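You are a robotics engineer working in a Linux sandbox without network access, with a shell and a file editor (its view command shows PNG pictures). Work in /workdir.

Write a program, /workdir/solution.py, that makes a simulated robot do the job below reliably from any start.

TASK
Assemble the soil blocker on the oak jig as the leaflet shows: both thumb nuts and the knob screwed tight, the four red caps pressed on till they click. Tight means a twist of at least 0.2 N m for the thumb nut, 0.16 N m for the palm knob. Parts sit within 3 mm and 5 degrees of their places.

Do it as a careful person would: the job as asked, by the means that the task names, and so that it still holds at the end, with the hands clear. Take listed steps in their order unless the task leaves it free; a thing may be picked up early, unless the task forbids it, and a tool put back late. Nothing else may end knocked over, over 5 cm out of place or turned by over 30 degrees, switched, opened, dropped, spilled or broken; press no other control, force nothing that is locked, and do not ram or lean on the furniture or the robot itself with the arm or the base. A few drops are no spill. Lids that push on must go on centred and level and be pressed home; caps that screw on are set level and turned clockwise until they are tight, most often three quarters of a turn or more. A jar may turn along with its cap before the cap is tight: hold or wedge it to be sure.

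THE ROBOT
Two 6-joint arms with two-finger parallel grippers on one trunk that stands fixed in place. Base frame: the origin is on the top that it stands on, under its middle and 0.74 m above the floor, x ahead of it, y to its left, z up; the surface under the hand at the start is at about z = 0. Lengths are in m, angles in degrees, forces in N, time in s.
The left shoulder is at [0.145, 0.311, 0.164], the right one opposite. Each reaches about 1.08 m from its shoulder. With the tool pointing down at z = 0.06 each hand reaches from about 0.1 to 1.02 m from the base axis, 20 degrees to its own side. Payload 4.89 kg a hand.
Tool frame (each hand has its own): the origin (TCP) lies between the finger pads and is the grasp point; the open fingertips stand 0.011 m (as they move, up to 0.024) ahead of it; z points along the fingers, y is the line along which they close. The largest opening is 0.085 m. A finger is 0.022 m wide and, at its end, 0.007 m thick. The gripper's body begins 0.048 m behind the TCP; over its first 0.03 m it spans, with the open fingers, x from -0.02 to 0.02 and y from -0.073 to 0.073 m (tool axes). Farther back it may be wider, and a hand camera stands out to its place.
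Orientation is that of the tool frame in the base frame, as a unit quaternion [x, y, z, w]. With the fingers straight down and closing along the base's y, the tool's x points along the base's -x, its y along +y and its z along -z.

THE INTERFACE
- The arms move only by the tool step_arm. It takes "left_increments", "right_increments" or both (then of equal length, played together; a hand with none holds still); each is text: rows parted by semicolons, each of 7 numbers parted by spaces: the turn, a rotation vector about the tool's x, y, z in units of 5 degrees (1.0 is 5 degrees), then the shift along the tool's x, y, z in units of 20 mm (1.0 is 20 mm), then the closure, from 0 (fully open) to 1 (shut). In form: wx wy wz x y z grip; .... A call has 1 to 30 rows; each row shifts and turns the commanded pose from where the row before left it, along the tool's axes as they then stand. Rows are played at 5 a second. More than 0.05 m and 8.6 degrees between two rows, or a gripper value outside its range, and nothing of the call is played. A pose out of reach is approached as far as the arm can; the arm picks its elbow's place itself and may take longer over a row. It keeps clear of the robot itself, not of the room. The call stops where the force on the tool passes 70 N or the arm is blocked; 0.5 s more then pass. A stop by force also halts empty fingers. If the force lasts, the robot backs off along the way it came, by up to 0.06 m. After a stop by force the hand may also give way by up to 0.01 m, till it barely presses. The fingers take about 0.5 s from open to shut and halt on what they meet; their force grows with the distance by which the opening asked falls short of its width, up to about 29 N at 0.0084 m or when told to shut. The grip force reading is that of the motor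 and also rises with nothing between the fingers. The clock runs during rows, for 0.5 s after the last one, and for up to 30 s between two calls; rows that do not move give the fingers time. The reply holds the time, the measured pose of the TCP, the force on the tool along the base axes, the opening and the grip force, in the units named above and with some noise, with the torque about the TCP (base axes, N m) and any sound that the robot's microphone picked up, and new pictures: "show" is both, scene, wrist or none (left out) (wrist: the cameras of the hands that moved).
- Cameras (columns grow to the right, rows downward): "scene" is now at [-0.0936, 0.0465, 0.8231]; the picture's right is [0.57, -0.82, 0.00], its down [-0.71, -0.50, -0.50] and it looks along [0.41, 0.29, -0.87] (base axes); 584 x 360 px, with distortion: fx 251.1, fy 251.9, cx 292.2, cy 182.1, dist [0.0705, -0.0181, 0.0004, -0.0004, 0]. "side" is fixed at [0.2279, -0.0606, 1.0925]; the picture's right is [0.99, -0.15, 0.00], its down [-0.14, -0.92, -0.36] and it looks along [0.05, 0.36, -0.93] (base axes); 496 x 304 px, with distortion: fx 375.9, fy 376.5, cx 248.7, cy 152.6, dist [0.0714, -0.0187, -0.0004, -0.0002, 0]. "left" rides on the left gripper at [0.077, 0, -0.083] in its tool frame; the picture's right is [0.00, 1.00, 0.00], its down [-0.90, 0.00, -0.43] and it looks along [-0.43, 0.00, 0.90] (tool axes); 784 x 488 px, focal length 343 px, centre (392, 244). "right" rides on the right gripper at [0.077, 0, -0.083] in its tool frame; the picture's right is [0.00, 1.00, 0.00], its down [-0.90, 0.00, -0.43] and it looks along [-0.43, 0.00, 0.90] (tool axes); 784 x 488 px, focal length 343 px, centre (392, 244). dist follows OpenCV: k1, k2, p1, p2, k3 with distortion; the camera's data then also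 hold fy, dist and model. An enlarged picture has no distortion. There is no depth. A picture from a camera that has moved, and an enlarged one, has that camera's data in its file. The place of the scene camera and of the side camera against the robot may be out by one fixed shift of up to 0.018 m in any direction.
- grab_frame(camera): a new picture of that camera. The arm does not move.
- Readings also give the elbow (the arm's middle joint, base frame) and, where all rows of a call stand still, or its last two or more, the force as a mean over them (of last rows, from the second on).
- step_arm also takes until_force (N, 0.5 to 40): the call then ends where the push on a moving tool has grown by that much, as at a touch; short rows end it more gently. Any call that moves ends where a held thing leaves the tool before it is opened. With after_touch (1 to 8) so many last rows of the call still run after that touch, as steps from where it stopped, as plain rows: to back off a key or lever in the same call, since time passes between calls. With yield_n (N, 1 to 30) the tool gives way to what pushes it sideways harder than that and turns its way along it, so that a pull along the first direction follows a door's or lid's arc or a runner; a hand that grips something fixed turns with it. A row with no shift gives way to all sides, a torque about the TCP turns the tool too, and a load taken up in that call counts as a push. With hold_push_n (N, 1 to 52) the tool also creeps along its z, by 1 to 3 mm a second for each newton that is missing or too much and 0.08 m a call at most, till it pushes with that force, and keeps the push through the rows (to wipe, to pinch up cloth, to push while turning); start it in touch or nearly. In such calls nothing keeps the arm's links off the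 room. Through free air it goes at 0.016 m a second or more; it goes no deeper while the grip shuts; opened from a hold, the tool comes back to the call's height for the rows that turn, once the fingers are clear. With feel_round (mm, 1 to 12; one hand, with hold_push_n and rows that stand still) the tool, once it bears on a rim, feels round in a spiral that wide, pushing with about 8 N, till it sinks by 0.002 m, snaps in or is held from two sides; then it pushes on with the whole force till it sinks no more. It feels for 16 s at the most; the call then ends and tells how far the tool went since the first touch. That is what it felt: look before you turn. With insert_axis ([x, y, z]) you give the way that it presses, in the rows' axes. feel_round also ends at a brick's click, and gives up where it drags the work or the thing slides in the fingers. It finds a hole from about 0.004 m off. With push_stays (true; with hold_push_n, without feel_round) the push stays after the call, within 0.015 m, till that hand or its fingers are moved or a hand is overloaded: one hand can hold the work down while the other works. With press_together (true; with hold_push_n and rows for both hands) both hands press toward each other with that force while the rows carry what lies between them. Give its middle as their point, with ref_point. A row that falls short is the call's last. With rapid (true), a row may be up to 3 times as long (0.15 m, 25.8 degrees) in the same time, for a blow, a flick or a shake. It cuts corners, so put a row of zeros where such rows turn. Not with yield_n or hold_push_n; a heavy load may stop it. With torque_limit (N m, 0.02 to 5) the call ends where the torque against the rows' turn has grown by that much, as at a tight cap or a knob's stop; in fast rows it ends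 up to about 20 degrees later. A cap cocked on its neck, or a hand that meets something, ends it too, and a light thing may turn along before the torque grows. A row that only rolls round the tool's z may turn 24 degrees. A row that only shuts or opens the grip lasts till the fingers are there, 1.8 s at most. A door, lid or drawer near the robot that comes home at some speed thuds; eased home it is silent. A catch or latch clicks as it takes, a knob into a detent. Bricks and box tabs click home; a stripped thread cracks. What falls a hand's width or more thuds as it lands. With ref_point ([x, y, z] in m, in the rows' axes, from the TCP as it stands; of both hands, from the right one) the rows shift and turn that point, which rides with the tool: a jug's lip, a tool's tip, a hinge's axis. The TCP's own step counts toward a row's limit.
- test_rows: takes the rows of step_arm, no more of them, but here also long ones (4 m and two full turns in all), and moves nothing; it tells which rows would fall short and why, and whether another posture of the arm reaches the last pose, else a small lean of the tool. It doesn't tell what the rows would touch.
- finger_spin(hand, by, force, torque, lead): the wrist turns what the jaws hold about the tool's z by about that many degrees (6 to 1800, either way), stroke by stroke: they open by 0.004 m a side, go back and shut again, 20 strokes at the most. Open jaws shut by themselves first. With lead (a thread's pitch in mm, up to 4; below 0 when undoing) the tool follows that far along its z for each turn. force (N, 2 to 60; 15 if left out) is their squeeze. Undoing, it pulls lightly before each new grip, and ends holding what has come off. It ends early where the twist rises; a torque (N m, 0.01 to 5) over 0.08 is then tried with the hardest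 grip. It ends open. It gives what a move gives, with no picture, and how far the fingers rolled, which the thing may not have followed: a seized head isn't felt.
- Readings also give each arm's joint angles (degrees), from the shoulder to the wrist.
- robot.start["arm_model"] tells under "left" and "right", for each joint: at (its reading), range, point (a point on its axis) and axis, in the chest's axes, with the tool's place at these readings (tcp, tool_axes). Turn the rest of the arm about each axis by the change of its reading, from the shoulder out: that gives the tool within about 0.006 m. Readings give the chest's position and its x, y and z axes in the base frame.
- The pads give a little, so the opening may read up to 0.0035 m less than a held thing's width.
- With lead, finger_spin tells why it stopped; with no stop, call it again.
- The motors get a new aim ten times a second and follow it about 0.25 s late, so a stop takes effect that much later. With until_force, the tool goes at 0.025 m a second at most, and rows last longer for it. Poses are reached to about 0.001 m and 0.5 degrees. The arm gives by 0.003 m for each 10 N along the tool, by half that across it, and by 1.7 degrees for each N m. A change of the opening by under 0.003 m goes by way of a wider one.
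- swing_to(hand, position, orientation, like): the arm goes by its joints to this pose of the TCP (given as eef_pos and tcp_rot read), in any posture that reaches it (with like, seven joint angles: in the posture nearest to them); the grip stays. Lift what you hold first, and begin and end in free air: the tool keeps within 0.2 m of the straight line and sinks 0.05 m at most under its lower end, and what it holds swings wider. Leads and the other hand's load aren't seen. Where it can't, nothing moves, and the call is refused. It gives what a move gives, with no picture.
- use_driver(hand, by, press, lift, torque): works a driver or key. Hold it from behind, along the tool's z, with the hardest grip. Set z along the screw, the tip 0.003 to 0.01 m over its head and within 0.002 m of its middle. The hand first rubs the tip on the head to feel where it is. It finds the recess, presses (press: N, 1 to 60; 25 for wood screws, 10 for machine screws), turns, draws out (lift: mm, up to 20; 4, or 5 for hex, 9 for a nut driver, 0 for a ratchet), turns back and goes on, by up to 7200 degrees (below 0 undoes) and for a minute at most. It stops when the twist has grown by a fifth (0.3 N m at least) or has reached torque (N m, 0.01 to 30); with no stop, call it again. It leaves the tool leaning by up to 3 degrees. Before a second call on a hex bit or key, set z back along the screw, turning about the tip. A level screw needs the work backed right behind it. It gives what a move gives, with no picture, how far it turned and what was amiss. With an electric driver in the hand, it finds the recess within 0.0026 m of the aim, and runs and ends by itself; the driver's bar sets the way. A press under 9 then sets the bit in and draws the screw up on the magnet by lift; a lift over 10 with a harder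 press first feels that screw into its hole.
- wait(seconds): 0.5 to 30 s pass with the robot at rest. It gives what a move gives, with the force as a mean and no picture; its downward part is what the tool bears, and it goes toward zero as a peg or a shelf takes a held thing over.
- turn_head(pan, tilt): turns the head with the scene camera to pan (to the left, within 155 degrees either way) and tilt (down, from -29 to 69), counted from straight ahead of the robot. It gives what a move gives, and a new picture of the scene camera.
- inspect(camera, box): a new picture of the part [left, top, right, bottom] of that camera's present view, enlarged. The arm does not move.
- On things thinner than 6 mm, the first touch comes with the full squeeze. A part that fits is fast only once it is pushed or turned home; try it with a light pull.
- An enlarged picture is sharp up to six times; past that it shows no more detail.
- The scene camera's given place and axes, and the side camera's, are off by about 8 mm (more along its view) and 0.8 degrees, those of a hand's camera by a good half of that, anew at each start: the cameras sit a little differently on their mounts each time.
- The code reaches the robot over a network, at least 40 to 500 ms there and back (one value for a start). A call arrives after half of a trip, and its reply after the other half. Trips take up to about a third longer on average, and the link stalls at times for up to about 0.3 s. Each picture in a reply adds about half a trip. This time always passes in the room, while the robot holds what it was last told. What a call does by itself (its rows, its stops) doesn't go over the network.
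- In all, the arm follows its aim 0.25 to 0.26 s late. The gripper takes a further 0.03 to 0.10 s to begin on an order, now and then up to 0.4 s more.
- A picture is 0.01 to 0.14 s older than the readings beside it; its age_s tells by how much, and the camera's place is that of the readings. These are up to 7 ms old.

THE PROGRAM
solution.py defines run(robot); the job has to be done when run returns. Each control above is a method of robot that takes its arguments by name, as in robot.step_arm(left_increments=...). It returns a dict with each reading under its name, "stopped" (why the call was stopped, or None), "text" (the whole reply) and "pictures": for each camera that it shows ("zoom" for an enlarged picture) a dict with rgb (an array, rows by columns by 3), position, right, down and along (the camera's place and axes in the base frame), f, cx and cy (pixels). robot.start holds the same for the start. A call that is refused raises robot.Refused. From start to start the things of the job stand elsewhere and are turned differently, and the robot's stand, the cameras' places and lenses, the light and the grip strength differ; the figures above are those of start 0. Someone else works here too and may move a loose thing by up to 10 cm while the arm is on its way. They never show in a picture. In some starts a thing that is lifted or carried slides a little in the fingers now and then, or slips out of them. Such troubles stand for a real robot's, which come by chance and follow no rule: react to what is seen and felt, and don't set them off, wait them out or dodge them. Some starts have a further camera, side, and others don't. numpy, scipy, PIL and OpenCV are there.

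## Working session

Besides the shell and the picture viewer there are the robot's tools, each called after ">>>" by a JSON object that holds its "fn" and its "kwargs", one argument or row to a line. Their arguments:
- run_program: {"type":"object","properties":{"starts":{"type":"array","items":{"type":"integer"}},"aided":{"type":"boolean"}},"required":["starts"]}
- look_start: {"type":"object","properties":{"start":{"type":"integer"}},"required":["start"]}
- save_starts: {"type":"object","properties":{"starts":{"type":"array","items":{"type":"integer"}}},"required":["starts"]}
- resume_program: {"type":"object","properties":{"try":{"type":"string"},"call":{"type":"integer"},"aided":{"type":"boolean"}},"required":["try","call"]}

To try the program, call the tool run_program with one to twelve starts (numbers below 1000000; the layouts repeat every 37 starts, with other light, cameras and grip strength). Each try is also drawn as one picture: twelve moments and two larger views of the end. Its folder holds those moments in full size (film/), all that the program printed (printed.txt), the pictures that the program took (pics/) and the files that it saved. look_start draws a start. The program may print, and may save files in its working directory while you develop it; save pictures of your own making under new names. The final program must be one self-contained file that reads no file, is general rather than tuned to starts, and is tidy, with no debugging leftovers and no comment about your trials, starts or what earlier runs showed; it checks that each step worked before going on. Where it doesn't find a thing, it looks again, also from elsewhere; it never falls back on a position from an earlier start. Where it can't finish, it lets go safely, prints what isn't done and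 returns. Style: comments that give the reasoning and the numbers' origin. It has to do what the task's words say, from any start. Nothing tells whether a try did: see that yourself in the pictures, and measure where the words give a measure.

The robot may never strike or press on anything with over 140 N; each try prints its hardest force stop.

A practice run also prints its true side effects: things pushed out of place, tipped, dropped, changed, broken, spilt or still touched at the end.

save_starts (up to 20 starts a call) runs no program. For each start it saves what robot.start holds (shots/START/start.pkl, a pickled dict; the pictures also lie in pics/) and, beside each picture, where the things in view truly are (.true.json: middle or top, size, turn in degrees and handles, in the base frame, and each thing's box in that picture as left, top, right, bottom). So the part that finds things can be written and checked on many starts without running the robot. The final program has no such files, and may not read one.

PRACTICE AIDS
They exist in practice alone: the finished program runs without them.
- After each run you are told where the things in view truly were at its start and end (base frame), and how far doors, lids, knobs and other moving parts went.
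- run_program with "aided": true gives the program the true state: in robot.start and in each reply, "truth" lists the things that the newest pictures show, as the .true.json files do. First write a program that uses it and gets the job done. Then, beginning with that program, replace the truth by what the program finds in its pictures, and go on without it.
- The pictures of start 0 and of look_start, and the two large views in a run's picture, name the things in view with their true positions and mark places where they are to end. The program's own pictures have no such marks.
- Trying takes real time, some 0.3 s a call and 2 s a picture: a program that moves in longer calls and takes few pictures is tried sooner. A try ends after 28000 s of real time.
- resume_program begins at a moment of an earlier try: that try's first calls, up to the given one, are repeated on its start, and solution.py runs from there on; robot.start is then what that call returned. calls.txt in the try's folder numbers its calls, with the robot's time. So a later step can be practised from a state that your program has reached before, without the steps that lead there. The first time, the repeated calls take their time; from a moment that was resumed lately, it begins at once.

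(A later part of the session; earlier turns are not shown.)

```bash
cd /workdir; cat src/g_parts.py src/h_plan.py
```

```text
# ------------------------------------------------------------------- parts
@dataclass(eq=False)
class Part:
    """How a kind of part is handled. Heights are of its foot over the bench, in m."""
    shape: Shape
    count: int
    rest: float               # on its stand
    gates: tuple              # where it meets the tips or the rim that it has to pass
    seat: float               # in the finished blocker
    width: float              # between the pads
    opening: float            # of the fingers, to go round it
    release: float            # of the fingers, to leave it among the rods
    spots: tuple              # where the pads may hold it, best first
    sink: float               # how far the pads reach below that spot
    lean: float               # of the tool against its axis, by choice
    play: float               # how true the hand is set for it: half of what its seat allows
    lies: tuple = (0,)        # tilts at which it can rest (degrees); it is laid down at one of the first two
    reversible: bool = False  # the same upside down
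    thread: float = 0.0       # how far it screws down from where it first rests
    pitch: float = 0.0
    turning: float = 0.0      # the tool's lean while it screws it down
    tight: float = 0.0        # the twist that the task asks for (N m)


RIM, STUD_TIP, ROD_TOP = 0.095, 0.125, 0.1995
# In the leaflet's order. A lean of 25 degrees has the camera looking straight
# down; 45 keeps the hand clear of the rod next to a nut. The guide bar is held
# off its middle so that the camera passes beyond the last rod.
PARTS = [
    Part(MOULD, 1, rest=0.0, gates=(0.066,), seat=0.020, width=0.054, opening=0.085, release=0.075,
         spots=((0, 0, 0.064),), sink=0.011, lean=10, play=0.001),
    Part(EJECTOR, 4, rest=0.006, gates=(RIM - 0.010,), seat=0.058, width=0.008, opening=0.036, release=0.026,
         spots=[(0, 0, z * MM) for z in range(123, 26, -12)], sink=0.014, lean=25, play=0.0007, lies=(23, 98.7, 0)),
    Part(GUIDE_BAR, 1, rest=0.014, gates=(ROD_TOP, STUD_TIP), seat=0.105, width=0.024, opening=0.034,
         release=0.032, spots=((-PITCH * MM, 0, 0.005),), sink=0.0045, lean=0, play=0.0009, reversible=True),
    Part(NUT, 2, rest=0.008, gates=(STUD_TIP,), seat=0.115, width=0.025, opening=0.04, release=0.033,
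         spots=((0, 0, 0.007), (0, 0, 0.013)), sink=0.005, lean=45, play=0.0004, lies=(0, 90, 180),
         thread=0.006, pitch=0.001, turning=80, tight=0.2),
    Part(SPRING, 4, rest=0.008, gates=(ROD_TOP,), seat=0.115, width=0.0143, opening=0.03, release=0.026,
         spots=((0, 0, 0.05), (0, 0, 0.033)), sink=0.014, lean=25, play=0.0006, lies=(0, 90), reversible=True),
    Part(PRESS_BAR, 1, rest=0.014, gates=(ROD_TOP,), seat=0.180, width=0.024, opening=0.034, release=0.034,
         spots=((0, 0, 0.005),), sink=0.0045, lean=10, play=0.0008),
    Part(CAP, 4, rest=0.008, gates=(ROD_TOP,), seat=0.191, width=0.0157, opening=0.03, release=0.023,
         spots=((0, 0, 0.007), (0, 0, 0.013)), sink=0.0045, lean=25, play=0.0004, lies=(0, 90, 138, 180)),
    Part(KNOB, 1, rest=0.0, gates=(0.202,), seat=0.190, width=0.0415, opening=0.06, release=0.052,
         spots=((0, 0, 0.036),), sink=0.009, lean=25, play=0.0004, lies=(0, 71, 90, 180),
         thread=0.0077, pitch=0.00125, turning=25, tight=0.16),
]
PART = {part.shape: part for part in PARTS}


def lying(shape, tilt, floor=0.0):
    """The shape's pose when it rests on a level floor at this tilt."""
    pose = Pose([0, 0, 0], Rot.from_euler("x", tilt, degrees=True).as_matrix())
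    return pose.at_height(floor - pose.carry(shape.corners)[:, 2].min())


def twins(shape, pose, step=15, reversible=False):
    """The poses in which the shape is the same as at `pose`."""
    over = Pose(2 * shape.middle * UP, np.diag([1, -1, -1]))
    for pose in [pose, pose @ over][:1 + reversible]:
        first = 0.0
        if not shape.period:  # count from where its y is level, or along the base's y
            first = np.arctan2(pose.R[2, 1], pose.R[2, 0]) if 10 < pose.tilt < 170 else -pose.yaw
        for turn in np.radians(np.arange(0, 360, shape.period or step)):
            yield pose @ Pose([0, 0, 0], spin(first + turn))


def poses_about(point, part):
    """The ways in which a part may rest that looks like a round lump at this point."""
    shape, poses = part.shape, []
    for tilt in part.lies:
        lie = lying(shape, tilt)
        centre = lie.at(*shape.middle)
        if shape.size < 0.06 or tilt == 0 and shape is SPRING:
            for yaw in np.arange(0, 360 if tilt % 180 else shape.period or 1, 20):
                pose = Pose(point, spin(np.radians(yaw))) @ lie.shifted(-centre)
                poses.append(pose.at_height(max(pose.p[2], lie.p[2])))
    return poses


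def clashes(thing, other):
    """Whether the two cannot both be where they are thought to be."""
    if other.shape is thing.shape and np.linalg.norm(other.middle - thing.middle) < 0.007:
        return True
    hollow = other.shape in (JIG, MOULD)
    return not hollow and (other.gap(thing.skin) < -0.002).mean() > 0.2


def recognise(part, guesses, views, among):
    """The pose near one of the guesses at which the part fits the views best, and its quality."""
    shape = part.shape

    def trial(guess, slack, reach, method=fit):
        pose, quality = method(shape, guess, views, slack, reach, among=among)
        skin = pose.carry(shape.skin)
        if (np.isnan(quality) or skin[:, 2].min() < -0.005 or not colours_agree(shape, pose, views)
                or any(clashes(Thing(shape, pose), other) for other in among)):
            return pose, 0.0
        # A few edges fit by chance, so most of the part has to be in the pictures.
        return pose, quality * min(np.mean([view.shows(skin) for view in views]) / 0.7, 1)

    # A wide search would be caught by the bright streaks along an ejector's rod.
    reach = 0.002 if shape is EJECTOR else 0.008 if shape.size > 0.06 else 0.004
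    pose, _ = max((trial(guess, (6, 6, 6, 10, 10, 10), reach) for guess in guesses), key=lambda f: f[1])
    rolls = np.radians((0, 10, -10, 20, -20) if shape is EJECTOR else (0,))
    pose, quality = max((trial(pose @ Pose([0, 0, 0], spin(roll)), (4, 4, 4, 5, 5, 5), min(reach, 0.004),
                               fit_along) for roll in rolls), key=lambda f: f[1])
    # A tilt that moves its far end by under 3.5 mm is more likely the fit's error.
    error = min((pose.tilt - tilt for tilt in (*part.lies, 180)), key=abs)
    if shape.size < 0.1 and abs(np.radians(error)) * shape.size < 0.0035:
        turn = Rot.from_rotvec(np.radians(error) * unit(np.cross(pose.R[:, 2], UP)))
        return trial(pose.turned(pose.at(*shape.middle), turn.as_matrix()), (3, 3, 3, 0, 0, 3), 0.004)
    return pose, quality


# ---------------------------------------------------------------- planning
SAG = 0.02   # room under a load, for it to slide in the fingers
WALL = 0.74  # behind the bench


def wrist_joints(tool, spare=0.0):
    """Middles of the wrist's housings, or None where the arm is within `spare`
    degrees of a place where it is not to go.

    The lengths are those of robot.start["arm_model"].
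    """
    wrist = tool.at(0, 0, -0.242)
    left = spin(np.radians(heading(tool)))[:, 1]
    across = np.cross(tool.R[:, 2], left)
    link = unit(across)
    roll = np.arctan2(np.cross(link, tool.R[:, 0]) @ tool.R[:, 2], -link @ tool.R[:, 0])
    joints = np.array([wrist, wrist - 0.1 * link, wrist - 0.1 * link + 0.127 * left])
    # Past a heading of 51 degrees the shoulder's housing meets the blocker.
    # The last joint ends at 175 degrees, the arm at 0.82 m, and the wrist
    # loses a freedom where the tool points across the arm.
    arc = np.radians(spare) * 0.4
    allowed = (heading(tool) < 48.5 - spare and np.degrees(abs(roll)) < 170 - spare
               and np.linalg.norm(across) > np.sin(np.radians(20 + spare))
               and np.linalg.norm(joints[2] - ARM_BASE) < 0.8 - arc and joints[:, 0].max() < WALL - 0.065 - arc)
    return joints if allowed else None


class Room:
    """What the hand has to stay clear of, as points on its surfaces."""

    def __init__(self, things, floor=-np.inf):
        points = np.vstack([thing.skin for thing in things])
        self.points = points[points[:, 2] > floor + 0.002]

    def lift(self, tool, opening, margin, floor, load=None):
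        """How far the hand must rise from `tool` to be over the floor, and by
        `margin` over or beside all else. Where it need not, it can come
        straight down to that pose."""
        joints = wrist_joints(tool)
        if joints is None:
            return np.inf
        reach = np.maximum((0.06 + margin) ** 2 - cdist(self.points[:, :2], joints[:, :2], "sqeuclidean"), 0)
        needs = [floor + 0.06 - joints[:, 2].min(),
                 (self.points[:, 2:] + np.sqrt(reach) - joints[:, 2])[reach > 0].max(initial=-1)]
        pieces = [(tool, piece) for piece in fingers(round(opening, 3)) + HAND_BODY]
        if load:
            pieces += [((tool @ load.pose).shifted(-SAG * UP), piece) for piece in load.shape.solids]
        for pose, piece in pieces:
            corners = pose.carry(piece.hull.points)
            low, high = corners.min(0) - margin, corners.max(0) + margin
            near = self.points[((self.points[:, :2] > low[:2]) & (self.points[:, :2] < high[:2])).all(1)]
            enters, leaves = piece.cut(pose.inv().carry(near), pose.R[2], margin)
            needs += [floor - corners[:, 2].min(), -enters[enters < leaves].min(initial=1)]
        return max(needs)

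    def squeeze(self, tool, opening, floor, spare):
        """The cost of the nearness of things to the hand; infinite under 1 mm."""
        if wrist_joints(tool, spare) is None or self.lift(tool, opening, 0.001, floor) > 0:
            return np.inf
        return next((cost for margin, cost in ((0.005, 0), (0.003, 4))
                     if self.lift(tool, opening, margin, floor) <= 0), 12)

    def route(self, stops, opening, floor, load):
        """Tool poses through the stops and over all things between; None if the arm can't."""
        poses = stops[:1] + [pose for a, b in zip(stops, stops[1:])
                             for pose in line(a, b.at_height(a.p[2]), step=0.025)]
        # The margin is half a row's step and more; it grows from what there is at the ends.
        from_end = cdist([pose.p[:2] for pose in poses], [stops[0].p[:2], stops[-1].p[:2]]).min(1)
        turned = cdist([attitude(pose) for pose in poses], [attitude(stops[0]), attitude(stops[-1])]).min(1)
        margins = np.minimum(0.003 + from_end / 2 + turned * MM, 0.015)
        needs = np.array([pose.p[2] + self.lift(pose, opening, margin, floor, load)
                          for pose, margin in zip(poses, margins)])
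        if needs.max() > 0.5:
            return None
        # A part is carried no higher than it has to be, so that it cannot fall
        # far; the empty hand stays high. Either climbs 30 mm a row.
        needs = np.maximum(needs, (min if load else max)(stops[0].p[2], stops[-1].p[2]))
        apart = abs(np.subtract.outer(*[np.arange(len(poses))] * 2))
        heights = (needs - 0.03 * np.maximum(apart - 1, 0)).max(1)
        poses = [pose.at_height(z) for pose, z in zip(poses, heights)]
        return line(stops[0], poses[0], step=0.025) + poses[1:] + line(poses[-1], stops[-1], step=0.025)


def grip_pose(spot, axes, width, sink):
    """Tool pose with `spot` between the pads, whose lowest corner is `sink` below it."""
    downward = unit(-axes[2] * [1, 0, 1])  # in the plane of the pads
    # At a lean the pads' corner goes under the spot; they are 22 mm wide.
    across = 0.011 * np.clip(2 * downward[0], -1, 1)
    sink -= (0.011 - abs(across)) * abs(downward[0])
    # Leaning more than 45 degrees, the corner has to go past it as well.
    forward = np.cross([0, -np.sign(downward[0]), 0], downward)
    past = 0.010 * np.clip((0.707 - downward[2]) / 0.45, 0, 1)
    return Pose(spot + axes @ (sink * downward + past * forward - [across, 0, fingertip(width)]), axes)


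@dataclass
class Grip:
    tool: Pose  # where the hand shuts
    held: Pose  # the part in the tool frame, once the pads have squared it up
    spot: tuple
    opening: float
    kind: tuple  # grips of one kind hold the part alike


def alike(a, b):
    """Whether two grips bring the fingers down in about the same places."""
    return (np.linalg.norm(a.tool.p - b.tool.p) < 0.02 and abs(a.tool.R[:, 1] @ b.tool.R[:, 1]) > 0.9
            and (a.opening, a.kind[-1]) == (b.opening, b.kind[-1]))


def cheapest(options, extra, possible):
    """Of (cost, option) pairs the best possible one, with its cost. The added cost
    extra(option) is slow to work out, and possible(option) takes a call to the
    robot, so they are asked only where it matters, and given up after 50 refusals."""
    best, least, refusals = None, np.inf, 0
    for cost, option in sorted(options, key=lambda pair: pair[0]):
        if cost >= least or refusals >= 50:
            break
        cost += extra(option)
        if cost < least:
            if possible(option):
                best, least = option, cost
            else:
                refusals += 1
    return best, least


def awkwardness(axes, most_lean=62):
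    """The cost of a tool's attitude. Past these leans its camera or its body
    is lower than the fingertips."""
    yaw, roll, lean = angles(axes)
    if abs(roll) > 32 or not -48 < lean < most_lean:
        return np.inf
    return 0.1 * abs(yaw) + 1.5 * abs(roll) + 0.5 * max(abs(lean) - 45, 0)


def choose_seat(part, held, seats, things, reaches, spare=1):
    """The best of the seats and their twins for a part held like this, and its cost."""
    room = Room(things)
    options = [(awkwardness(twin.R @ held.R.T, most_lean=95), twin)
               for seat in seats for twin in twins(part.shape, seat, step=10)]
    return cheapest(options, lambda seat: room.squeeze(seat @ held.inv(), part.release, 0, spare),
                    lambda seat: reaches(seat @ held.inv()))


def grips(part, thing, floor, firm):
    """The ways to take hold of the thing, each with its cost."""
    leans = {part.lean, part.lean + 10, *range(-135, 136, 15)}
    # A bar that lies close by the mould needs the knuckles rolled away from it,
    # and an ejector's round rod can be held askew to its square plate.
    rolls = range(-12, 13, 3) if part.shape.period == 180 else (0,)
    skews = range(0, 90, 15) if part.shape is EJECTOR else (0,)
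    # Next to something else the fingers open less. To move the part
    # to a better place, they may also stop just above the spot.
    narrow = part.width + 0.005
    manners = [(0, part.opening, part.sink), (15, narrow, part.sink), (35, narrow, 0.003),
               (60, narrow, -min(0.003, part.width / 5))][:3 if firm else 4]
    for twin in twins(part.shape, thing.pose, reversible=part.reversible):
        for (rank, spot), lean, roll, skew in itertools.product(enumerate(part.spots), leans, rolls, skews):
            axes, point = twin.R @ down(skew, lean), twin.at(*spot)
            turn = Rot.from_rotvec(np.radians(roll) * twin.R[:, 0]).as_matrix()
            overhang = np.linalg.norm((point - thing.middle)[:2])  # its weight twists it in the pads
            cost = (awkwardness(turn @ axes) + 0.5 * abs(lean - part.lean) + 15 * bool(rank) + 10 * bool(skew)
                    + 500 * overhang)
            # The lower fingertip stays just over what the thing rests on.
            depth = point[2] - floor - 0.0007 - abs((turn @ axes)[2, 1]) * (part.width / 2 + 0.008)
            for extra, opening, sink in manners if cost < np.inf and depth > -0.003 else ():
                tool = grip_pose(point, axes, part.width, min(sink, depth))
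                yield cost + extra, Grip(tool.turned(point, turn), tool.inv() @ twin, spot, opening,
                                         (rank, lean, skew, sink))


def choose_grip(part, thing, seats, things, reaches, failed=(), firm=True):
    """The best grip from which the thing can go to one of the seats, unlike the failed ones."""
    floor = max(thing.corners[:, 2].min(), 0)
    others = [other for other in things if other is not thing]
    room, onward = Room(things, floor), {}
    options = [(cost + 50 * sum(alike(grip, other) for other in failed), grip)
               for cost, grip in grips(part, thing, floor, firm)]

    def trouble(grip):
        if grip.kind in onward and onward[grip.kind][0] is None:
            return np.inf
        cost = room.squeeze(grip.tool, grip.opening, floor, spare=2)
        if cost < np.inf and grip.kind not in onward:
            onward[grip.kind] = choose_seat(part, grip.held, seats, others, reaches, spare=4)
        if cost == np.inf or onward[grip.kind][0] is None:
            return np.inf
        seat, later = onward[grip.kind]
        return cost + later + 0.04 * abs(attitude(seat @ grip.held.inv()) - attitude(grip.tool))[0]

    return cheapest(options, trouble, lambda grip: reaches(grip.tool))[0]


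def vantage(point, distance, yaw, lean):
    """Tool pose that has the point just above the picture's middle, clear of the fingers."""
    axes = down(yaw, lean)
    return Pose(point - axes @ CAMERA.at(0, -0.05 * distance, distance), axes)
```

```bash
cd /workdir; sed -n 1,330p src/i_job.py
```

```text
# --------------------------------------------------------------------- job
# TCP place, yaw and lean. They cover the bench, from angles that differ enough
# to calibrate the camera's mount, with the fingertips over the ejectors' rods.
SURVEY = [((0.545, 0.50, 0.24), 0, 25), ((0.38, 0.47, 0.22), 0, 15), ((0.40, 0.44, 0.24), 80, 0),
          ((0.40, 0.42, 0.24), 165, -10), ((0.46, 0.27, 0.26), 90, 15), ((0.52, 0.24, 0.26), 0, 25),
          ((0.28, 0.15, 0.21), 0, 18), ((0.27, 0.05, 0.23), -40, 30), ((0.30, 0.17, 0.22), -90, 10),
          ((0.40, 0.36, 0.24), -90, 5)]
# Yaw and lean for looks at one place from several sides, best first.
SIDES = [(0, 25), (-80, 0), (80, 0), (0, -10), (0, 55), (-80, 45), (60, 45), (-40, 25), (40, 25)]
HEADROOM = 0.048  # kept over the bench on the way; the parts' stands and pegs are lower
NUDGES = [(0, 0), (0, 0), (1, 0), (-1, 0), (0, 1), (0, -1), (1.5, 1.5), (-1.5, -1.5), (1.5, -1.5), (-1.5, 1.5)]


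class Stuck(Exception):
    """Trying again would not help."""


class Job:
    def __init__(self, robot):
        self.robot, self.hand = robot, Hand(robot)
        self.jig, self.backdrop = None, None
        self.stands = []
        self.loose = {part: [] for part in PARTS}
        self.fitted = {part: [] for part in PARTS}
        self.done = {part: 0 for part in PARTS}
        self.spare = None      # where the mould stood: a free place on the bench
        self.last_seen = None  # where a part was when it went missing
        self.failed = []       # grips that did not work on the present part

    def things(self, but=None):
        known = itertools.chain([EASEL, self.jig], *self.fitted.values(), *self.loose.values())
        return [thing for thing in known if thing and thing is not but]

    def obstacles(self, but=None):
        return self.things(but) + self.stands

    # ---- going about

    def travel(self, goal, by=()):
        """Go to the goal over all things, if possible by way of the given poses."""
        hand, room = self.hand, Room(self.obstacles())
        floor = HEADROOM - SAG * bool(hand.load)
        doubtful = []
        for way in [by] * bool(by) + [[], [MIDWAY]]:
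            poses = room.route([hand.aim, *way, goal], hand.width, floor, hand.load)
            if poses and hand.can_follow(poses):
                return hand.follow(poses)
            doubtful = doubtful or poses
        if not doubtful:
            raise Setback("there is no clear way for the arm")
        hand.follow(doubtful)  # the arm keeps clear of the robot by itself, and may still arrive

    def carry_to(self, goal):
        """Take a part round the jig's end and along its far side, rather than over the blocker."""
        jig, corner = self.jig.pose, -0.17
        start, end = jig.inv().carry(np.array([self.hand.aim.p, goal.p]))[:, 0]
        stops = [corner, end] if start < corner else [end]
        self.travel(goal, [goal.shifted(jig.R @ [along - end, -0.085, 0]) for along in stops])

    def stand_to_look(self, pose):
        """Go to the pose, or as far over it as things require. False if the arm can't."""
        rise = max(Room(self.things()).lift(pose, self.hand.width, 0.015, HEADROOM), 0)
        if rise > 0.15 or wrist_joints(pose, spare=2) is None or not self.hand.reaches(pose.shifted(rise * UP)):
            return False
        self.travel(pose.shifted(rise * UP))
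        return True

    def looks_at(self, point, distance, count, take):
        """Pictures of a place from `count` sides, each made by take()."""
        views = []
        for side in SIDES:
            if len(views) < count and self.stand_to_look(vantage(point, distance, *side)):
                views.append(take())
        return views

    # ---- finding things

    def survey(self):
        """Calibrate the camera, and find the jig and the parts."""
        hand, views, offsets = self.hand, [], []
        # The right arm cannot reach the jig; it moves 0.29 m out of the left one's way.
        self.robot.step_arm(right_increments=";".join(["0 0 0 0.5 -2 0 0"] * 7))
        for place, yaw, lean in SURVEY:
            hand.move(Pose(place, down(yaw, lean)))
            views.append(hand.look())
            offsets.append(views[-1].tool.p - hand.pose.p)
        hand.bias = np.mean(offsets, axis=0)
        for view in views:
            view.correct(hand.mount, hand.bias)
        hand.mount = calibrate_mount(views)
        for view in views:
            view.correct(hand.mount, hand.bias)
        for more in ([], *SIDES[1:3]):
            if more and self.stand_to_look(vantage(np.array([0.3, 0.4, 0]), 0.4, *more)):
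                views.append(hand.look())
            found = self.spot(JIG, [lying(JIG, 0)], views, BENCH, 1, level=True)
            if found:
                break
        else:
            raise Setback("the jig was not found")
        self.jig = found[0]
        self.jig.pose = Pose([*self.jig.pose.p[:2], 0], spin(self.jig.pose.yaw % np.pi))
        self.take_stock(views, BENCH)
        self.backdrop = Backdrop(views, self.things())
        self.place_stands()

    def place_stands(self):
        """The stands look like the bench, but the parts on them tell where they are."""
        middle = {shape: np.mean([thing.pose.p for thing in self.loose[part]], axis=0)
                  for shape, part in PART.items() if not self.missing(part)}
        places = []
        if CAP in middle and SPRING in middle:
            along = middle[SPRING] - middle[CAP]
            places.append((TRAY, middle[CAP], np.arctan2(along[1], along[0])))
        if EJECTOR in middle:
            places.append((RACK, middle[EJECTOR], self.loose[PART[EJECTOR]][0].pose.yaw))
        if GUIDE_BAR in middle and PRESS_BAR in middle:
            places.append((TRESTLE, (middle[GUIDE_BAR] + middle[PRESS_BAR]) / 2,
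                           self.loose[PART[GUIDE_BAR]][0].pose.yaw))
        self.stands = [Thing(shape, Pose(p, spin(yaw)).at_height(0)) for shape, p, yaw in places]

    def spot(self, shape, lies, views, area, count, level):
        """Up to `count` things of this shape in the views, where no known thing is."""
        slack = (4, 4, 3, 0, 0, 4) if level else (4, 4, 5, 5, 5, 5)
        known, found = self.things(), []

        def free(thing):
            return all((other.gap(thing.skin) < 0.001).mean() < 0.3 for other in known + found)

        guesses = [pose for lie in lies for _, pose in scan(shape, lie, views, area, count + 9)
                   if free(Thing(shape, pose))]
        fits = [fit(shape, pose, views, slack, among=known) for pose in guesses]
        for pose, _ in sorted((f for f in fits if f[1] > SEEN), key=lambda f: -f[1]):
            if len(found) < count and free(Thing(shape, pose)) and colours_agree(shape, pose, views):
                found.append(Thing(shape, pose))
        return found

    def missing(self, part):
        return part.count - len(self.fitted[part]) - len(self.loose[part])

    def take_stock(self, views, area):
        """Forget the parts that have gone from the area, and look for missing ones on their stands."""
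        def gone(thing):
            inside = all(low < at < high for at, (low, high) in zip(thing.middle, area))
            return inside and fit(thing.shape, thing.pose, views, (2, 2, 2, 1, 1, 2),
                                  among=self.things(but=thing))[1] < 0.7 * thing.sure

        for things in self.loose.values():
            things[:] = [thing for thing in things if not gone(thing)]
        for part in PARTS:
            if self.missing(part):
                lie = lying(part.shape, 0, part.rest)
                self.loose[part] += self.spot(part.shape, [lie], views, area, self.missing(part), level=True)

    def examine(self, part, thing, lump=None, earlier=()):
        """Fix all six freedoms of a thing from close by, and make it the next to be
        taken. False if it is not there. With a lump, its pose is not known yet."""
        shape, hand, loose = part.shape, self.hand, self.loose[part]
        loose[:] = [thing] + [other for other in loose if other is not thing]
        frame = thing.corners if lump is None else lump.mean(0) + shape.size * block(1.5, 1.5, -0.7, 0.7)
        large = shape.size > 0.06
        views = self.looks_at(thing.middle, 0.16 + shape.size / 3, 5 if large else 3, lambda: hand.look_at(frame))
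        guesses = [thing.pose] + poses_about(thing.middle if lump is None else lump.mean(0), part)
        among = self.things(but=thing)
        if lump is not None:
            views += [view for view in earlier if large and view.shows(lump).mean() > 0.7]
            if views and shape is EJECTOR:
                guesses += Streaks(views).ejectors(lump)
            elif views and large:
                lies = [lying(shape, tilt) for tilt in part.lies]
                guesses += self.backdrop.fill(lump, shape, lies, views, among)
        thing.pose, quality = recognise(part, guesses, views, among) if views else (None, 0)
        thing.sure = np.clip(0.65 * quality, FAINT, SEEN)
        if quality < 1.5 * FAINT:
            loose.remove(thing)
        return thing in loose

    def find(self, part, views, area):
        """Whether one more such part is found in these views of the area."""
        shape, before = part.shape, list(self.loose[part])
        self.take_stock(views, area)
        if any(self.examine(part, thing) for thing in list(self.loose[part]) if thing not in before):
            return True
        # The views carve out a lump about twice as large as the part.
        volume = 2 * sum(piece.hull.volume for piece in shape.solids) / VOXEL ** 3
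        lumps = sorted(self.backdrop.lumps(views, self.things()), key=lambda lump: abs(np.log(len(lump) / volume)))
        for lump in lumps[:3]:
            # Till more is known, the hand keeps clear of it as if it stood upright.
            upright = Pose([*lump.mean(0)[:2], max(lump[:, 2].min() - 0.01, 0)])
            if self.examine(part, Thing(shape, upright), lump, views):
                return True
        # What lies on or before the blocker stands out from no plain wood; its edges may show it.
        floors = [0, 0.008, 0.015, 0.02]
        if area is not BENCH and self.jig.gap(self.last_seen[None] * [1, 1, 0])[0] < 0.08:
            floors += [RIM if self.fitted[PART[MOULD]] else 0.066]
            floors += [PART[bar].seat + 0.01 for bar in (GUIDE_BAR, PRESS_BAR) if self.fitted[PART[bar]]]
        lies = [lying(shape, tilt, floor) for tilt in part.lies for floor in floors]
        return any(self.examine(part, thing) for thing in self.spot(shape, lies, views, area, 3, level=False))

    def search(self, part):
        """Look for a missing part: round where it was last, then over the whole bench."""
        hand, views = self.hand, []
        if self.last_seen is not None:
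            area = [(max(low, at - 0.17), min(high, at + 0.17)) for at, (low, high) in zip(self.last_seen, BENCH)]
            views += self.looks_at(np.r_[np.mean(area, axis=1), 0], 0.33, 4, hand.look)
            found, self.last_seen = views and self.find(part, views, area), None
            if found:
                return
        for turn in (0, -40):  # the second round looks behind what hid it in the first
            views = views[:4] + [hand.look() for place, yaw, lean in SURVEY
                                 if self.stand_to_look(Pose(place, down(yaw + turn, lean)))]
            if self.find(part, views, BENCH) or self.loose[part]:
                return
        raise Stuck(f"a {part.shape.name} is nowhere to be seen")

    # ---- taking hold

    def goals(self, part, thing, seat):
        """Lists of poses that a thing could go to next, best first: its seat, or the
        spare place, upright or lying so that the next grip gets it further."""
        onward = [seat]
        yield onward
        for tilt in part.lies[:2]:
            there = [Thing(part.shape, pose) for pose in self.spare_seats(part, tilt, thing)]
            poses = [laid.pose for laid in there if choose_grip(
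                part, laid, onward, self.obstacles(but=thing) + [laid], self.hand.reaches)]
            yield poses
            onward = onward + poses

    def take(self, part, seat):
        """Pick up a loose part so that it can go to the seat."""
        for _ in range(6):
            if not self.loose[part] or self.last_seen is not None:
                self.search(part)
            thing = self.loose[part][0]
            for seats in self.goals(part, thing, seat):
                grip = seats and choose_grip(part, thing, seats, self.obstacles(), self.hand.reaches,
                                             self.failed, firm=seat in seats)
                if grip:
                    break
            else:  # taking the others first may make room, and a new look may help
                self.loose[part].append(self.loose[part].pop(0))
                if len(self.loose[part]) == 1:
                    self.lose(part, thing)
                raise Setback("it lies where the hand cannot take it")
            if self.close_in(part, thing, grip) and self.pick(part, thing, grip):
                if seat in seats:
                    return grip
                self.set_down(part, seats)
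        raise Setback("it could not be brought into the hand")

    def close_in(self, part, thing, grip):
        """Hover over the grip and look again. False if the grip has to be planned anew."""
        hand = self.hand
        hand.open_to(grip.opening)
        self.travel(grip.tool.shifted(max(0.035, 0.35 * part.shape.size) * UP))
        pose, quality = fit_along(part.shape, thing.pose, [hand.look_at(thing.corners)],
                                  (4, 4, 0.1, 0.3, 0.3, 4), among=self.things(but=thing))
        if not quality > thing.sure:
            self.lose(part, thing)
            return False
        change = pose @ thing.pose.inv()
        moved = np.linalg.norm(change.carry(thing.corners) - thing.corners, axis=1).max()
        thing.pose, grip.tool = pose, change @ grip.tool
        return moved < 0.002

    def lose(self, part, thing):
        self.loose[part].remove(thing)
        self.last_seen = thing.middle

    def pick(self, part, thing, grip):
        """Grip and lift the thing. False if it slid and was put back."""
        hand = self.hand
        hand.settle(grip.tool.shifted((part.sink + 0.014) * UP), within=0.0008)
        hand.lower_to(grip.tool.p[2], force=5)
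        if hand.pose.p[2] < grip.tool.p[2] + max(0.002, grip.kind[-1] - 0.002):
            hand.shut()
        # The pads give, so the opening reads up to 3.5 mm under the part's width.
        if not -0.0035 < hand.width - part.width < 0.002:
            hand.open_to(grip.opening)
            hand.move(hand.aim.shifted(0.04 * UP), step=0.015)
            self.failed.append(grip)
            self.lose(part, thing)
            raise Setback("the fingers did not get round it")
        self.loose[part].remove(thing)
        # The pads centre the part; along them it stays where it was.
        spot = grip.held.at(*grip.spot)
        miss = hand.pose.R.T @ (grip.tool.at(*spot) - hand.pose.at(*spot))
        grip.held = grip.held.shifted(miss * [1, 0, 1])
        hand.load = Thing(part.shape, grip.held)
        if part.shape is MOULD and self.spare is None:
            self.spare = Pose(thing.pose.p, spin(thing.pose.yaw)).at_height(0)
        hand.move(hand.aim.shifted(0.03 * UP), step=0.012)
        if self.still_held(part, grip):
            return True
        hand.lower_to(grip.tool.p[2], force=3)
        self.failed.append(grip)
        self.put_by(part, thing)
        return False

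    def still_held(self, part, grip):
        """See how the part sits in the fingers now. False if it has to be gripped anew."""
        hand, load = self.hand, self.hand.load
        view = hand.look_at(hand.pose.carry(load.corners))
        pivot = grip.held.at(*grip.spot)
        # Between flat pads it can slide along them, swing about their normal and
        # spin. One picture shows a small slide's depth or a small part's swing poorly.
        swings = (0, 7, -7, 15, -15) if load.shape.size > 0.1 else (0,)
        slides = [slide for slide in (0, 0.007, 0.013, 0.019, 0.026) if slide < load.shape.size / 2]

        def refit(slide, swing):
            held = grip.held.turned(pivot, Rot.from_euler("y", swing, degrees=True).as_matrix())
            pose = (view.tool @ held).shifted(-slide * UP)
            return fit(load.shape, pose, [view], (2, 0.3, 2 if slide else 0.1, 0.3, 3 if swings[1:] else 0.1, 3),
                       frame=Pose(pose.at(*grip.spot), pose.R))

        pose, quality = refit(0, 0)
        if not quality > 0.85:
            tries = [refit(*change) for change in itertools.product(slides, swings)]
            pose, quality = max([(pose, quality + 0.12)] + tries, key=lambda f: np.nan_to_num(f[1]))
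        if quality < FAINT + 0.12:
            return False
        load.pose = view.tool.inv() @ pose
        return (np.linalg.norm(load.pose.at(*grip.spot) - pivot) < max(0.004, 0.9 * part.sink)
                and np.degrees(np.linalg.norm(turn_between(load.pose.R, grip.held.R))) < 6)

    # ---- putting down

    def spare_seats(self, part, tilt, but=None):
        """The ways to lay a part at this tilt on or by the spare place, clear of all else."""
```

```bash
cd /workdir; sed -n 330,630p src/i_job.py
```

```text
        """The ways to lay a part at this tilt on or by the spare place, clear of all else."""
        if self.spare is None:
            return []
        # The pads are wider than a cap: when it is laid on its side, their corners touch first.
        lie = lying(part.shape, tilt, 0.009 * (part.shape is CAP and tilt > 0))
        lie = lie.shifted(-lie.at(*part.shape.middle) * [1, 1, 0])
        obstacles, seats = self.obstacles(but), []
        for yaw in np.radians(np.arange(0, 360 if tilt else part.shape.period or 1, 45)):
            for shift in itertools.product((0, 0.07, -0.07), (0, 0.03, -0.03), (0,)):
                pose = self.spare @ Pose(shift, spin(yaw)) @ lie
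                skin = pose.carry(part.shape.skin)
                beyond = skin[(abs(self.spare.inv().carry(skin)[:, :2]) > (0.14, 0.035)).any(1)]
                if self.backdrop.plain_under(beyond) and all(other.gap(skin).min() > 0.006 for other in obstacles):
                    seats.append(pose)
                    break
        return seats

    def set_down(self, part, seats):
        """Put the held part on the bench by touch and let go of it there."""
        hand = self.hand
        load = hand.load
        seat, _ = choose_seat(part, load.pose, seats, self.obstacles(), hand.reaches)
        if seat is None:  # as it hangs, in line with the spare place
            hanging = hand.aim @ load.pose
            turn = wrap(self.spare.yaw - hanging.yaw, np.pi) * (part.shape.period == 180)
            seat = Pose(self.spare.p, spin(turn) @ hanging.R) @ Pose(-part.shape.middle)
            seat = seat.shifted(-seat.carry(load.shape.corners)[:, 2].min() * UP)
        tool = seat @ load.pose.inv()
        self.travel(tool.shifted(HEADROOM * UP))
        hand.lower_to(tool.p[2] - 0.005, force=3)
        self.put_by(part, Thing(part.shape, hand.pose @ load.pose))

    def put_by(self, part, thing):
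        """Let go of a thing on the bench, and see how it has come to rest."""
        middle = thing.middle
        self.leave(part)
        if not self.examine(part, thing):
            self.last_seen = middle

    def leave(self, part):
        hand = self.hand
        hand.open_to(part.release)
        hand.move(hand.aim.shifted(0.03 * UP), step=0.012)

    def insert(self, part, grip, seat):
        """Carry the held part to its seat and lower it till it rests there."""
        hand = self.hand
        resting = seat.p[2] + part.thread
        gates = [gate + 0.004 for gate in part.gates]
        twin, _ = choose_seat(part, hand.load.pose, [seat], self.things(), hand.reaches)
        if twin is None:
            raise Setback("the hand cannot bring it to its seat")
        self.carry_to(twin.at_height(gates[0] + SAG) @ hand.load.pose.inv())
        for nudge in NUDGES:
            if not self.still_held(part, grip):
                raise Setback("it has slid in the fingers")
            held = hand.load.pose
            try:
                if self.thread_on(part, twin.shifted(np.r_[nudge, 0] * MM), gates, resting):
                    return Thing(part.shape, (hand.pose @ held).at_height(resting))
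            except Dropped:  # from here it may well fall onto its seat, which is checked next
                return Thing(part.shape, twin.at_height(resting))
            hand.move(hand.aim.shifted((gates[0] + 0.006 - hand.pose.at(*held.p)[2]) * UP), step=0.01)
        raise Setback("it does not go onto its seat")

    def thread_on(self, part, aim, gates, resting):
        """Lower the held part past the gates. False if it is caught on the way."""
        hand, held = self.hand, self.hand.load.pose
        length = part.shape.size / 2 if part.shape.period == 180 else 0.0
        for gate, below in zip(gates, gates[1:] + [resting - 0.006]):
            hand.settle(aim.at_height(gate) @ held.inv(), part.play, held.p, length)
            if hand.lower_to((aim.at_height(below) @ held.inv()).p[2], force=4,
                             step=0.0015 if part.thread else 0.003):
                # What is caught at a gate stops at least 4 mm too high.
                return (hand.pose.at(*held.p)[2] < min(resting + 0.004, (resting + gates[-1] - 0.004) / 2)
                        or part.shape is CAP and hand.clicked)
        return part.shape is CAP and hand.clicked

    # ---- the assembly

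    def measure(self, shape, pose, slack, but=None):
        """The pose of something on the jig, seen from above it; None if it is not there."""
        thing = Thing(shape, pose)
        over = vantage(self.jig.pose.at(0, 0, 0.12), 0.26, *SIDES[0])
        for stand in [over] + [vantage(thing.middle, 0.2 + shape.size / 3, *side) for side in SIDES[:3]]:
            if np.linalg.norm(stand.p - self.hand.aim.p) < 0.001 or self.stand_to_look(stand):
                among = [] if shape is ROD else self.things(but)
                found, quality = fit(shape, pose, [self.hand.look_at(thing.corners)], slack, among=among)
                if quality > SEEN:
                    return found
        return None

    def remeasure(self, thing):
        """Follow a fitted part's play on the jig. False if it cannot be seen there."""
        level = Pose(thing.pose.p, spin(thing.pose.yaw))
        pose = self.measure(thing.shape, level, (2, 2, 0.3, 0, 0, 2), but=thing)
        thing.pose = pose.at_height(level.p[2]) if pose else level
        return pose is not None

    def rod(self, k):
        """Where the tip of the k-th rod is; the rods have 1 to 2 mm of play."""
        ejector = self.fitted[PART[EJECTOR]][k]
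        pose = self.measure(ROD, ejector.pose, (2, 2, 0.3, 0, 0, 0))
        if pose:
            ejector.pose = Pose([*pose.p[:2], ejector.pose.p[2]], ejector.pose.R)
        return ejector.pose.p

    def seat(self, part, k):
        """Where the k-th part of this kind belongs, measured on what it goes onto."""
        shape, height = part.shape, part.seat
        if shape is MOULD:
            return self.jig.pose.at_height(height)
        if shape in (SPRING, CAP):
            return Pose(self.rod(k)).at_height(height)
        if shape is PRESS_BAR:
            tips = np.array([self.rod(i) for i in range(4)])
            along = CELLS @ tips
            return Pose(tips.mean(0), spin(np.arctan2(along[1], along[0]))).at_height(height)
        base = self.fitted[PART[PRESS_BAR if shape is KNOB else MOULD]][0]
        self.remeasure(base)
        frame = Pose(base.pose.p, spin(self.jig.pose.yaw + wrap(base.pose.yaw - self.jig.pose.yaw, np.pi)))
        along = {EJECTOR: CELLS, NUT: (STUD, -STUD)}.get(shape, (0,))[k] * MM
        return Pose(frame.at(along, 0, 0), frame.R).at_height(height)

    def fit_part(self, part, k):
        """Bring the k-th part of this kind onto its seat and let go of it."""
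        hand = self.hand
        seat = self.seat(part, k)
        grip = self.take(part, seat)
        hand.clicked = False
        self.fitted[part].append(self.insert(part, grip, seat))
        if part.shape is CAP and hand.load and not hand.clicked:
            hand.feel(-0.008 * UP, force=12, step=0.001)  # the fingers hold it up to 17 N
        self.leave(part)

    def press_home(self, cap):
        """Press on a cap with the shut fingertips till it clicks or is all the way down."""
        hand = self.hand
        hand.shut()
        top = cap.pose.at(0, 0, 0.015)
        tool = Pose(top + fingertip(0) * UP, down(0))
        tool = next((t for t in (grip_pose(top, down(yaw, lean), 0, 0) for lean in (0, 15, 30) for yaw in (-90, 0))
                     if wrist_joints(t) is not None), tool)
        self.travel(tool.shifted(0.02 * UP))
        hand.lower_to(tool.p[2] - 0.008, force=25, step=0.002)
        home = hand.clicked or hand.pose.p[2] < tool.p[2] + 0.0015
        hand.move(hand.aim.shifted(0.03 * UP), step=0.012)
        if not home:
            raise Setback("it does not click")

    def strokes(self, part, thing):
        """The lean, and the first and last yaw, of the widest turning stroke
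        that the rods leave room for."""
        room = Room(self.things(but=thing))
        point = thing.pose.at_height(part.seat).at(*part.spots[0])

        def tool(yaw, lean):
            return grip_pose(point, down(yaw, lean), part.width, part.sink)

        for margin, lean in itertools.product((0.002, 0.001), (part.turning, part.turning + 10)):
            yaws = np.arange(-90, 61, 3)
            free = [wrist_joints(tool(yaw, lean), spare=0.5) is not None
                    and room.lift(tool(yaw, lean), part.release, margin, 0) <= 0 for yaw in yaws]
            arcs = [yaws[list(run)] for clear, run in itertools.groupby(range(len(yaws)), free.__getitem__) if clear]
            arc = list(max(arcs, key=len, default=[]))
            for end in (0, -1):
                while arc and not self.hand.reaches(tool(arc[end], lean)):
                    del arc[end]
            # The nut has eight flats, and only they give the pads enough hold:
            # a stroke of over 45 degrees always meets a pair.
            if arc and arc[-1] - arc[0] > 47:
                return lean, arc[-1], arc[0]
        raise Setback("there is no room to turn it")

    def tighten(self, part, thing):
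        """Screw the part down stroke by stroke, till the wrist feels that it is tight."""
        hand = self.hand
        lean, first, last = self.strokes(part, thing)
        centre = thing.pose.p.copy()
        ajar = 1 - part.release / FULL_OPEN

        def tool(yaw):
            point = centre + part.spots[0] - part.pitch * (first - yaw) / 360 * UP
            return grip_pose(point, down(yaw, lean), part.width, part.sink)

        def arc(end, step, closure):
            start = angles(hand.aim.R)[0]
            yaws = np.linspace(start, end, int(np.ceil(abs(end - start) / step)) + 1)[1:]
            return [(tool(yaw), closure) for yaw in yaws]

        def twist():
            return hand.moment[2] + np.cross(hand.pose.p - centre, hand.force)[2]

        def recentre():
            # The stud's push on the pads shows where the true axis is: the arm gives 0.15 mm a newton.
            normal = hand.pose.R[:, 1]
            centre[:2] += 0.00007 * (hand.force @ normal) * normal[:2]

        hand.open_to(part.release)
        middle = tool((first + last) / 2)
        self.travel(middle.shifted((part.sink + 0.02) * UP))
        if hand.lower_to(middle.p[2], force=5):
            hand.move(hand.aim.shifted(0.03 * UP), step=0.012)
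            raise Setback("the fingers did not get round it")
        peaks, tight = [0.0], False
        while not tight and len(peaks) < (part.thread / part.pitch + 4) * 360 / (first - last) + 8:
            hand.play([(hand.aim, ajar)] + arc(first, 8, ajar))
            hand.shut()
            if abs(hand.width - part.width) > 0.004:
                break
            recentre()
            running = peaks[-1] < 0.6 * part.tight
            if running and hand.play(arc(last, 7, 1.0), still=2, torque_limit=0.8 * part.tight):
                twists = [twist()]
            else:  # once it rises the twist is read at rest, every 3 degrees
                twists = [0.0]
                for row in arc(last, 3, 1.0):
                    hand.play([row], still=2)
                    twists.append(twist())
                    if twists[-1] > 1.5 * part.tight:
                        break
            peaks.append(max(twists))
            # A reading errs by 0.02 N m. Where the pads slip at little over what
            # is asked, it takes more strokes to be sure of having passed it.
            tight = any(sum(peak > share * part.tight for peak in peaks) >= count
                        for count, share in ((2, 1.35), (4, 1.2), (8, 1.1)))
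            recentre()
            centre[2] = max(part.seat, centre[2] - part.pitch * (first - angles(hand.aim.R)[0]) / 360)
        self.leave(part)
        thing.pose = Pose(centre, thing.pose.R)
        if not tight:
            raise Setback("it does not get tight")

    def step(self, part, k):
        """One part, from its stand to fast on the blocker."""
        hand, fitted = self.hand, self.fitted[part]
        if len(fitted) == k:
            self.fit_part(part, k)
        thing = fitted[k]
        if part.shape is EJECTOR:
            there = self.measure(ROD, thing.pose, (2, 2, 0.3, 0, 0, 0))
        else:
            there = self.remeasure(thing)
        if not there:
            self.last_seen = fitted.pop().middle
            raise Setback("it is not on its seat")
        if part.thread:
            self.tighten(part, thing)
        if part.shape is CAP and not hand.clicked:
            self.press_home(thing)

    def attempt(self, part, k):
        """One try at a step; after a setback the hand is left empty and clear."""
        hand = self.hand
        try:
            try:
                self.step(part, k)
                return True
            except Setback as setback:
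                print(f"{part.shape.name} {k + 1}: {setback}")
                if hand.load:
                    self.set_down(part, self.spare_seats(part, part.lies[0]))
        except Dropped:
            print(f"{part.shape.name} {k + 1}: it slipped from the fingers")
            if len(self.fitted[part]) == k:
                self.last_seen = hand.pose.p
            self.leave(part)
        return False

    def assemble(self):
        self.survey()
        for part in PARTS:
            for k in range(self.done[part], part.count):
                self.failed = []
                if not any(self.attempt(part, k) for _ in range(8)):
                    raise Stuck(f"eight tries at {part.shape.name} {k + 1} have failed")
                self.done[part] += 1

    def stand_clear(self):
        """Lower whatever is still held till it rests on something, let go and rise."""
        hand = self.hand
        if hand.load:
            load, hand.load = hand.load, None
            hand.feel((-0.005 - hand.pose.carry(load.corners)[:, 2].min()) * UP, force=3)
        hand.open_to(min(hand.width + 0.01, FULL_OPEN))
        hand.play([(pose, hand.closure) for pose in line(hand.aim, hand.aim.at_height(0.34), step=0.015)])


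def run(robot):
    job = Job(robot)
    try:
        job.assemble()
    except (Stuck, Setback, robot.Refused) as reason:
        print(f"stopped: {reason}")
    finally:
        job.stand_clear()
        for part in PARTS:
            if job.done[part] < part.count:
                print(f"not done: {part.count - job.done[part]} x {part.shape.name}")
```

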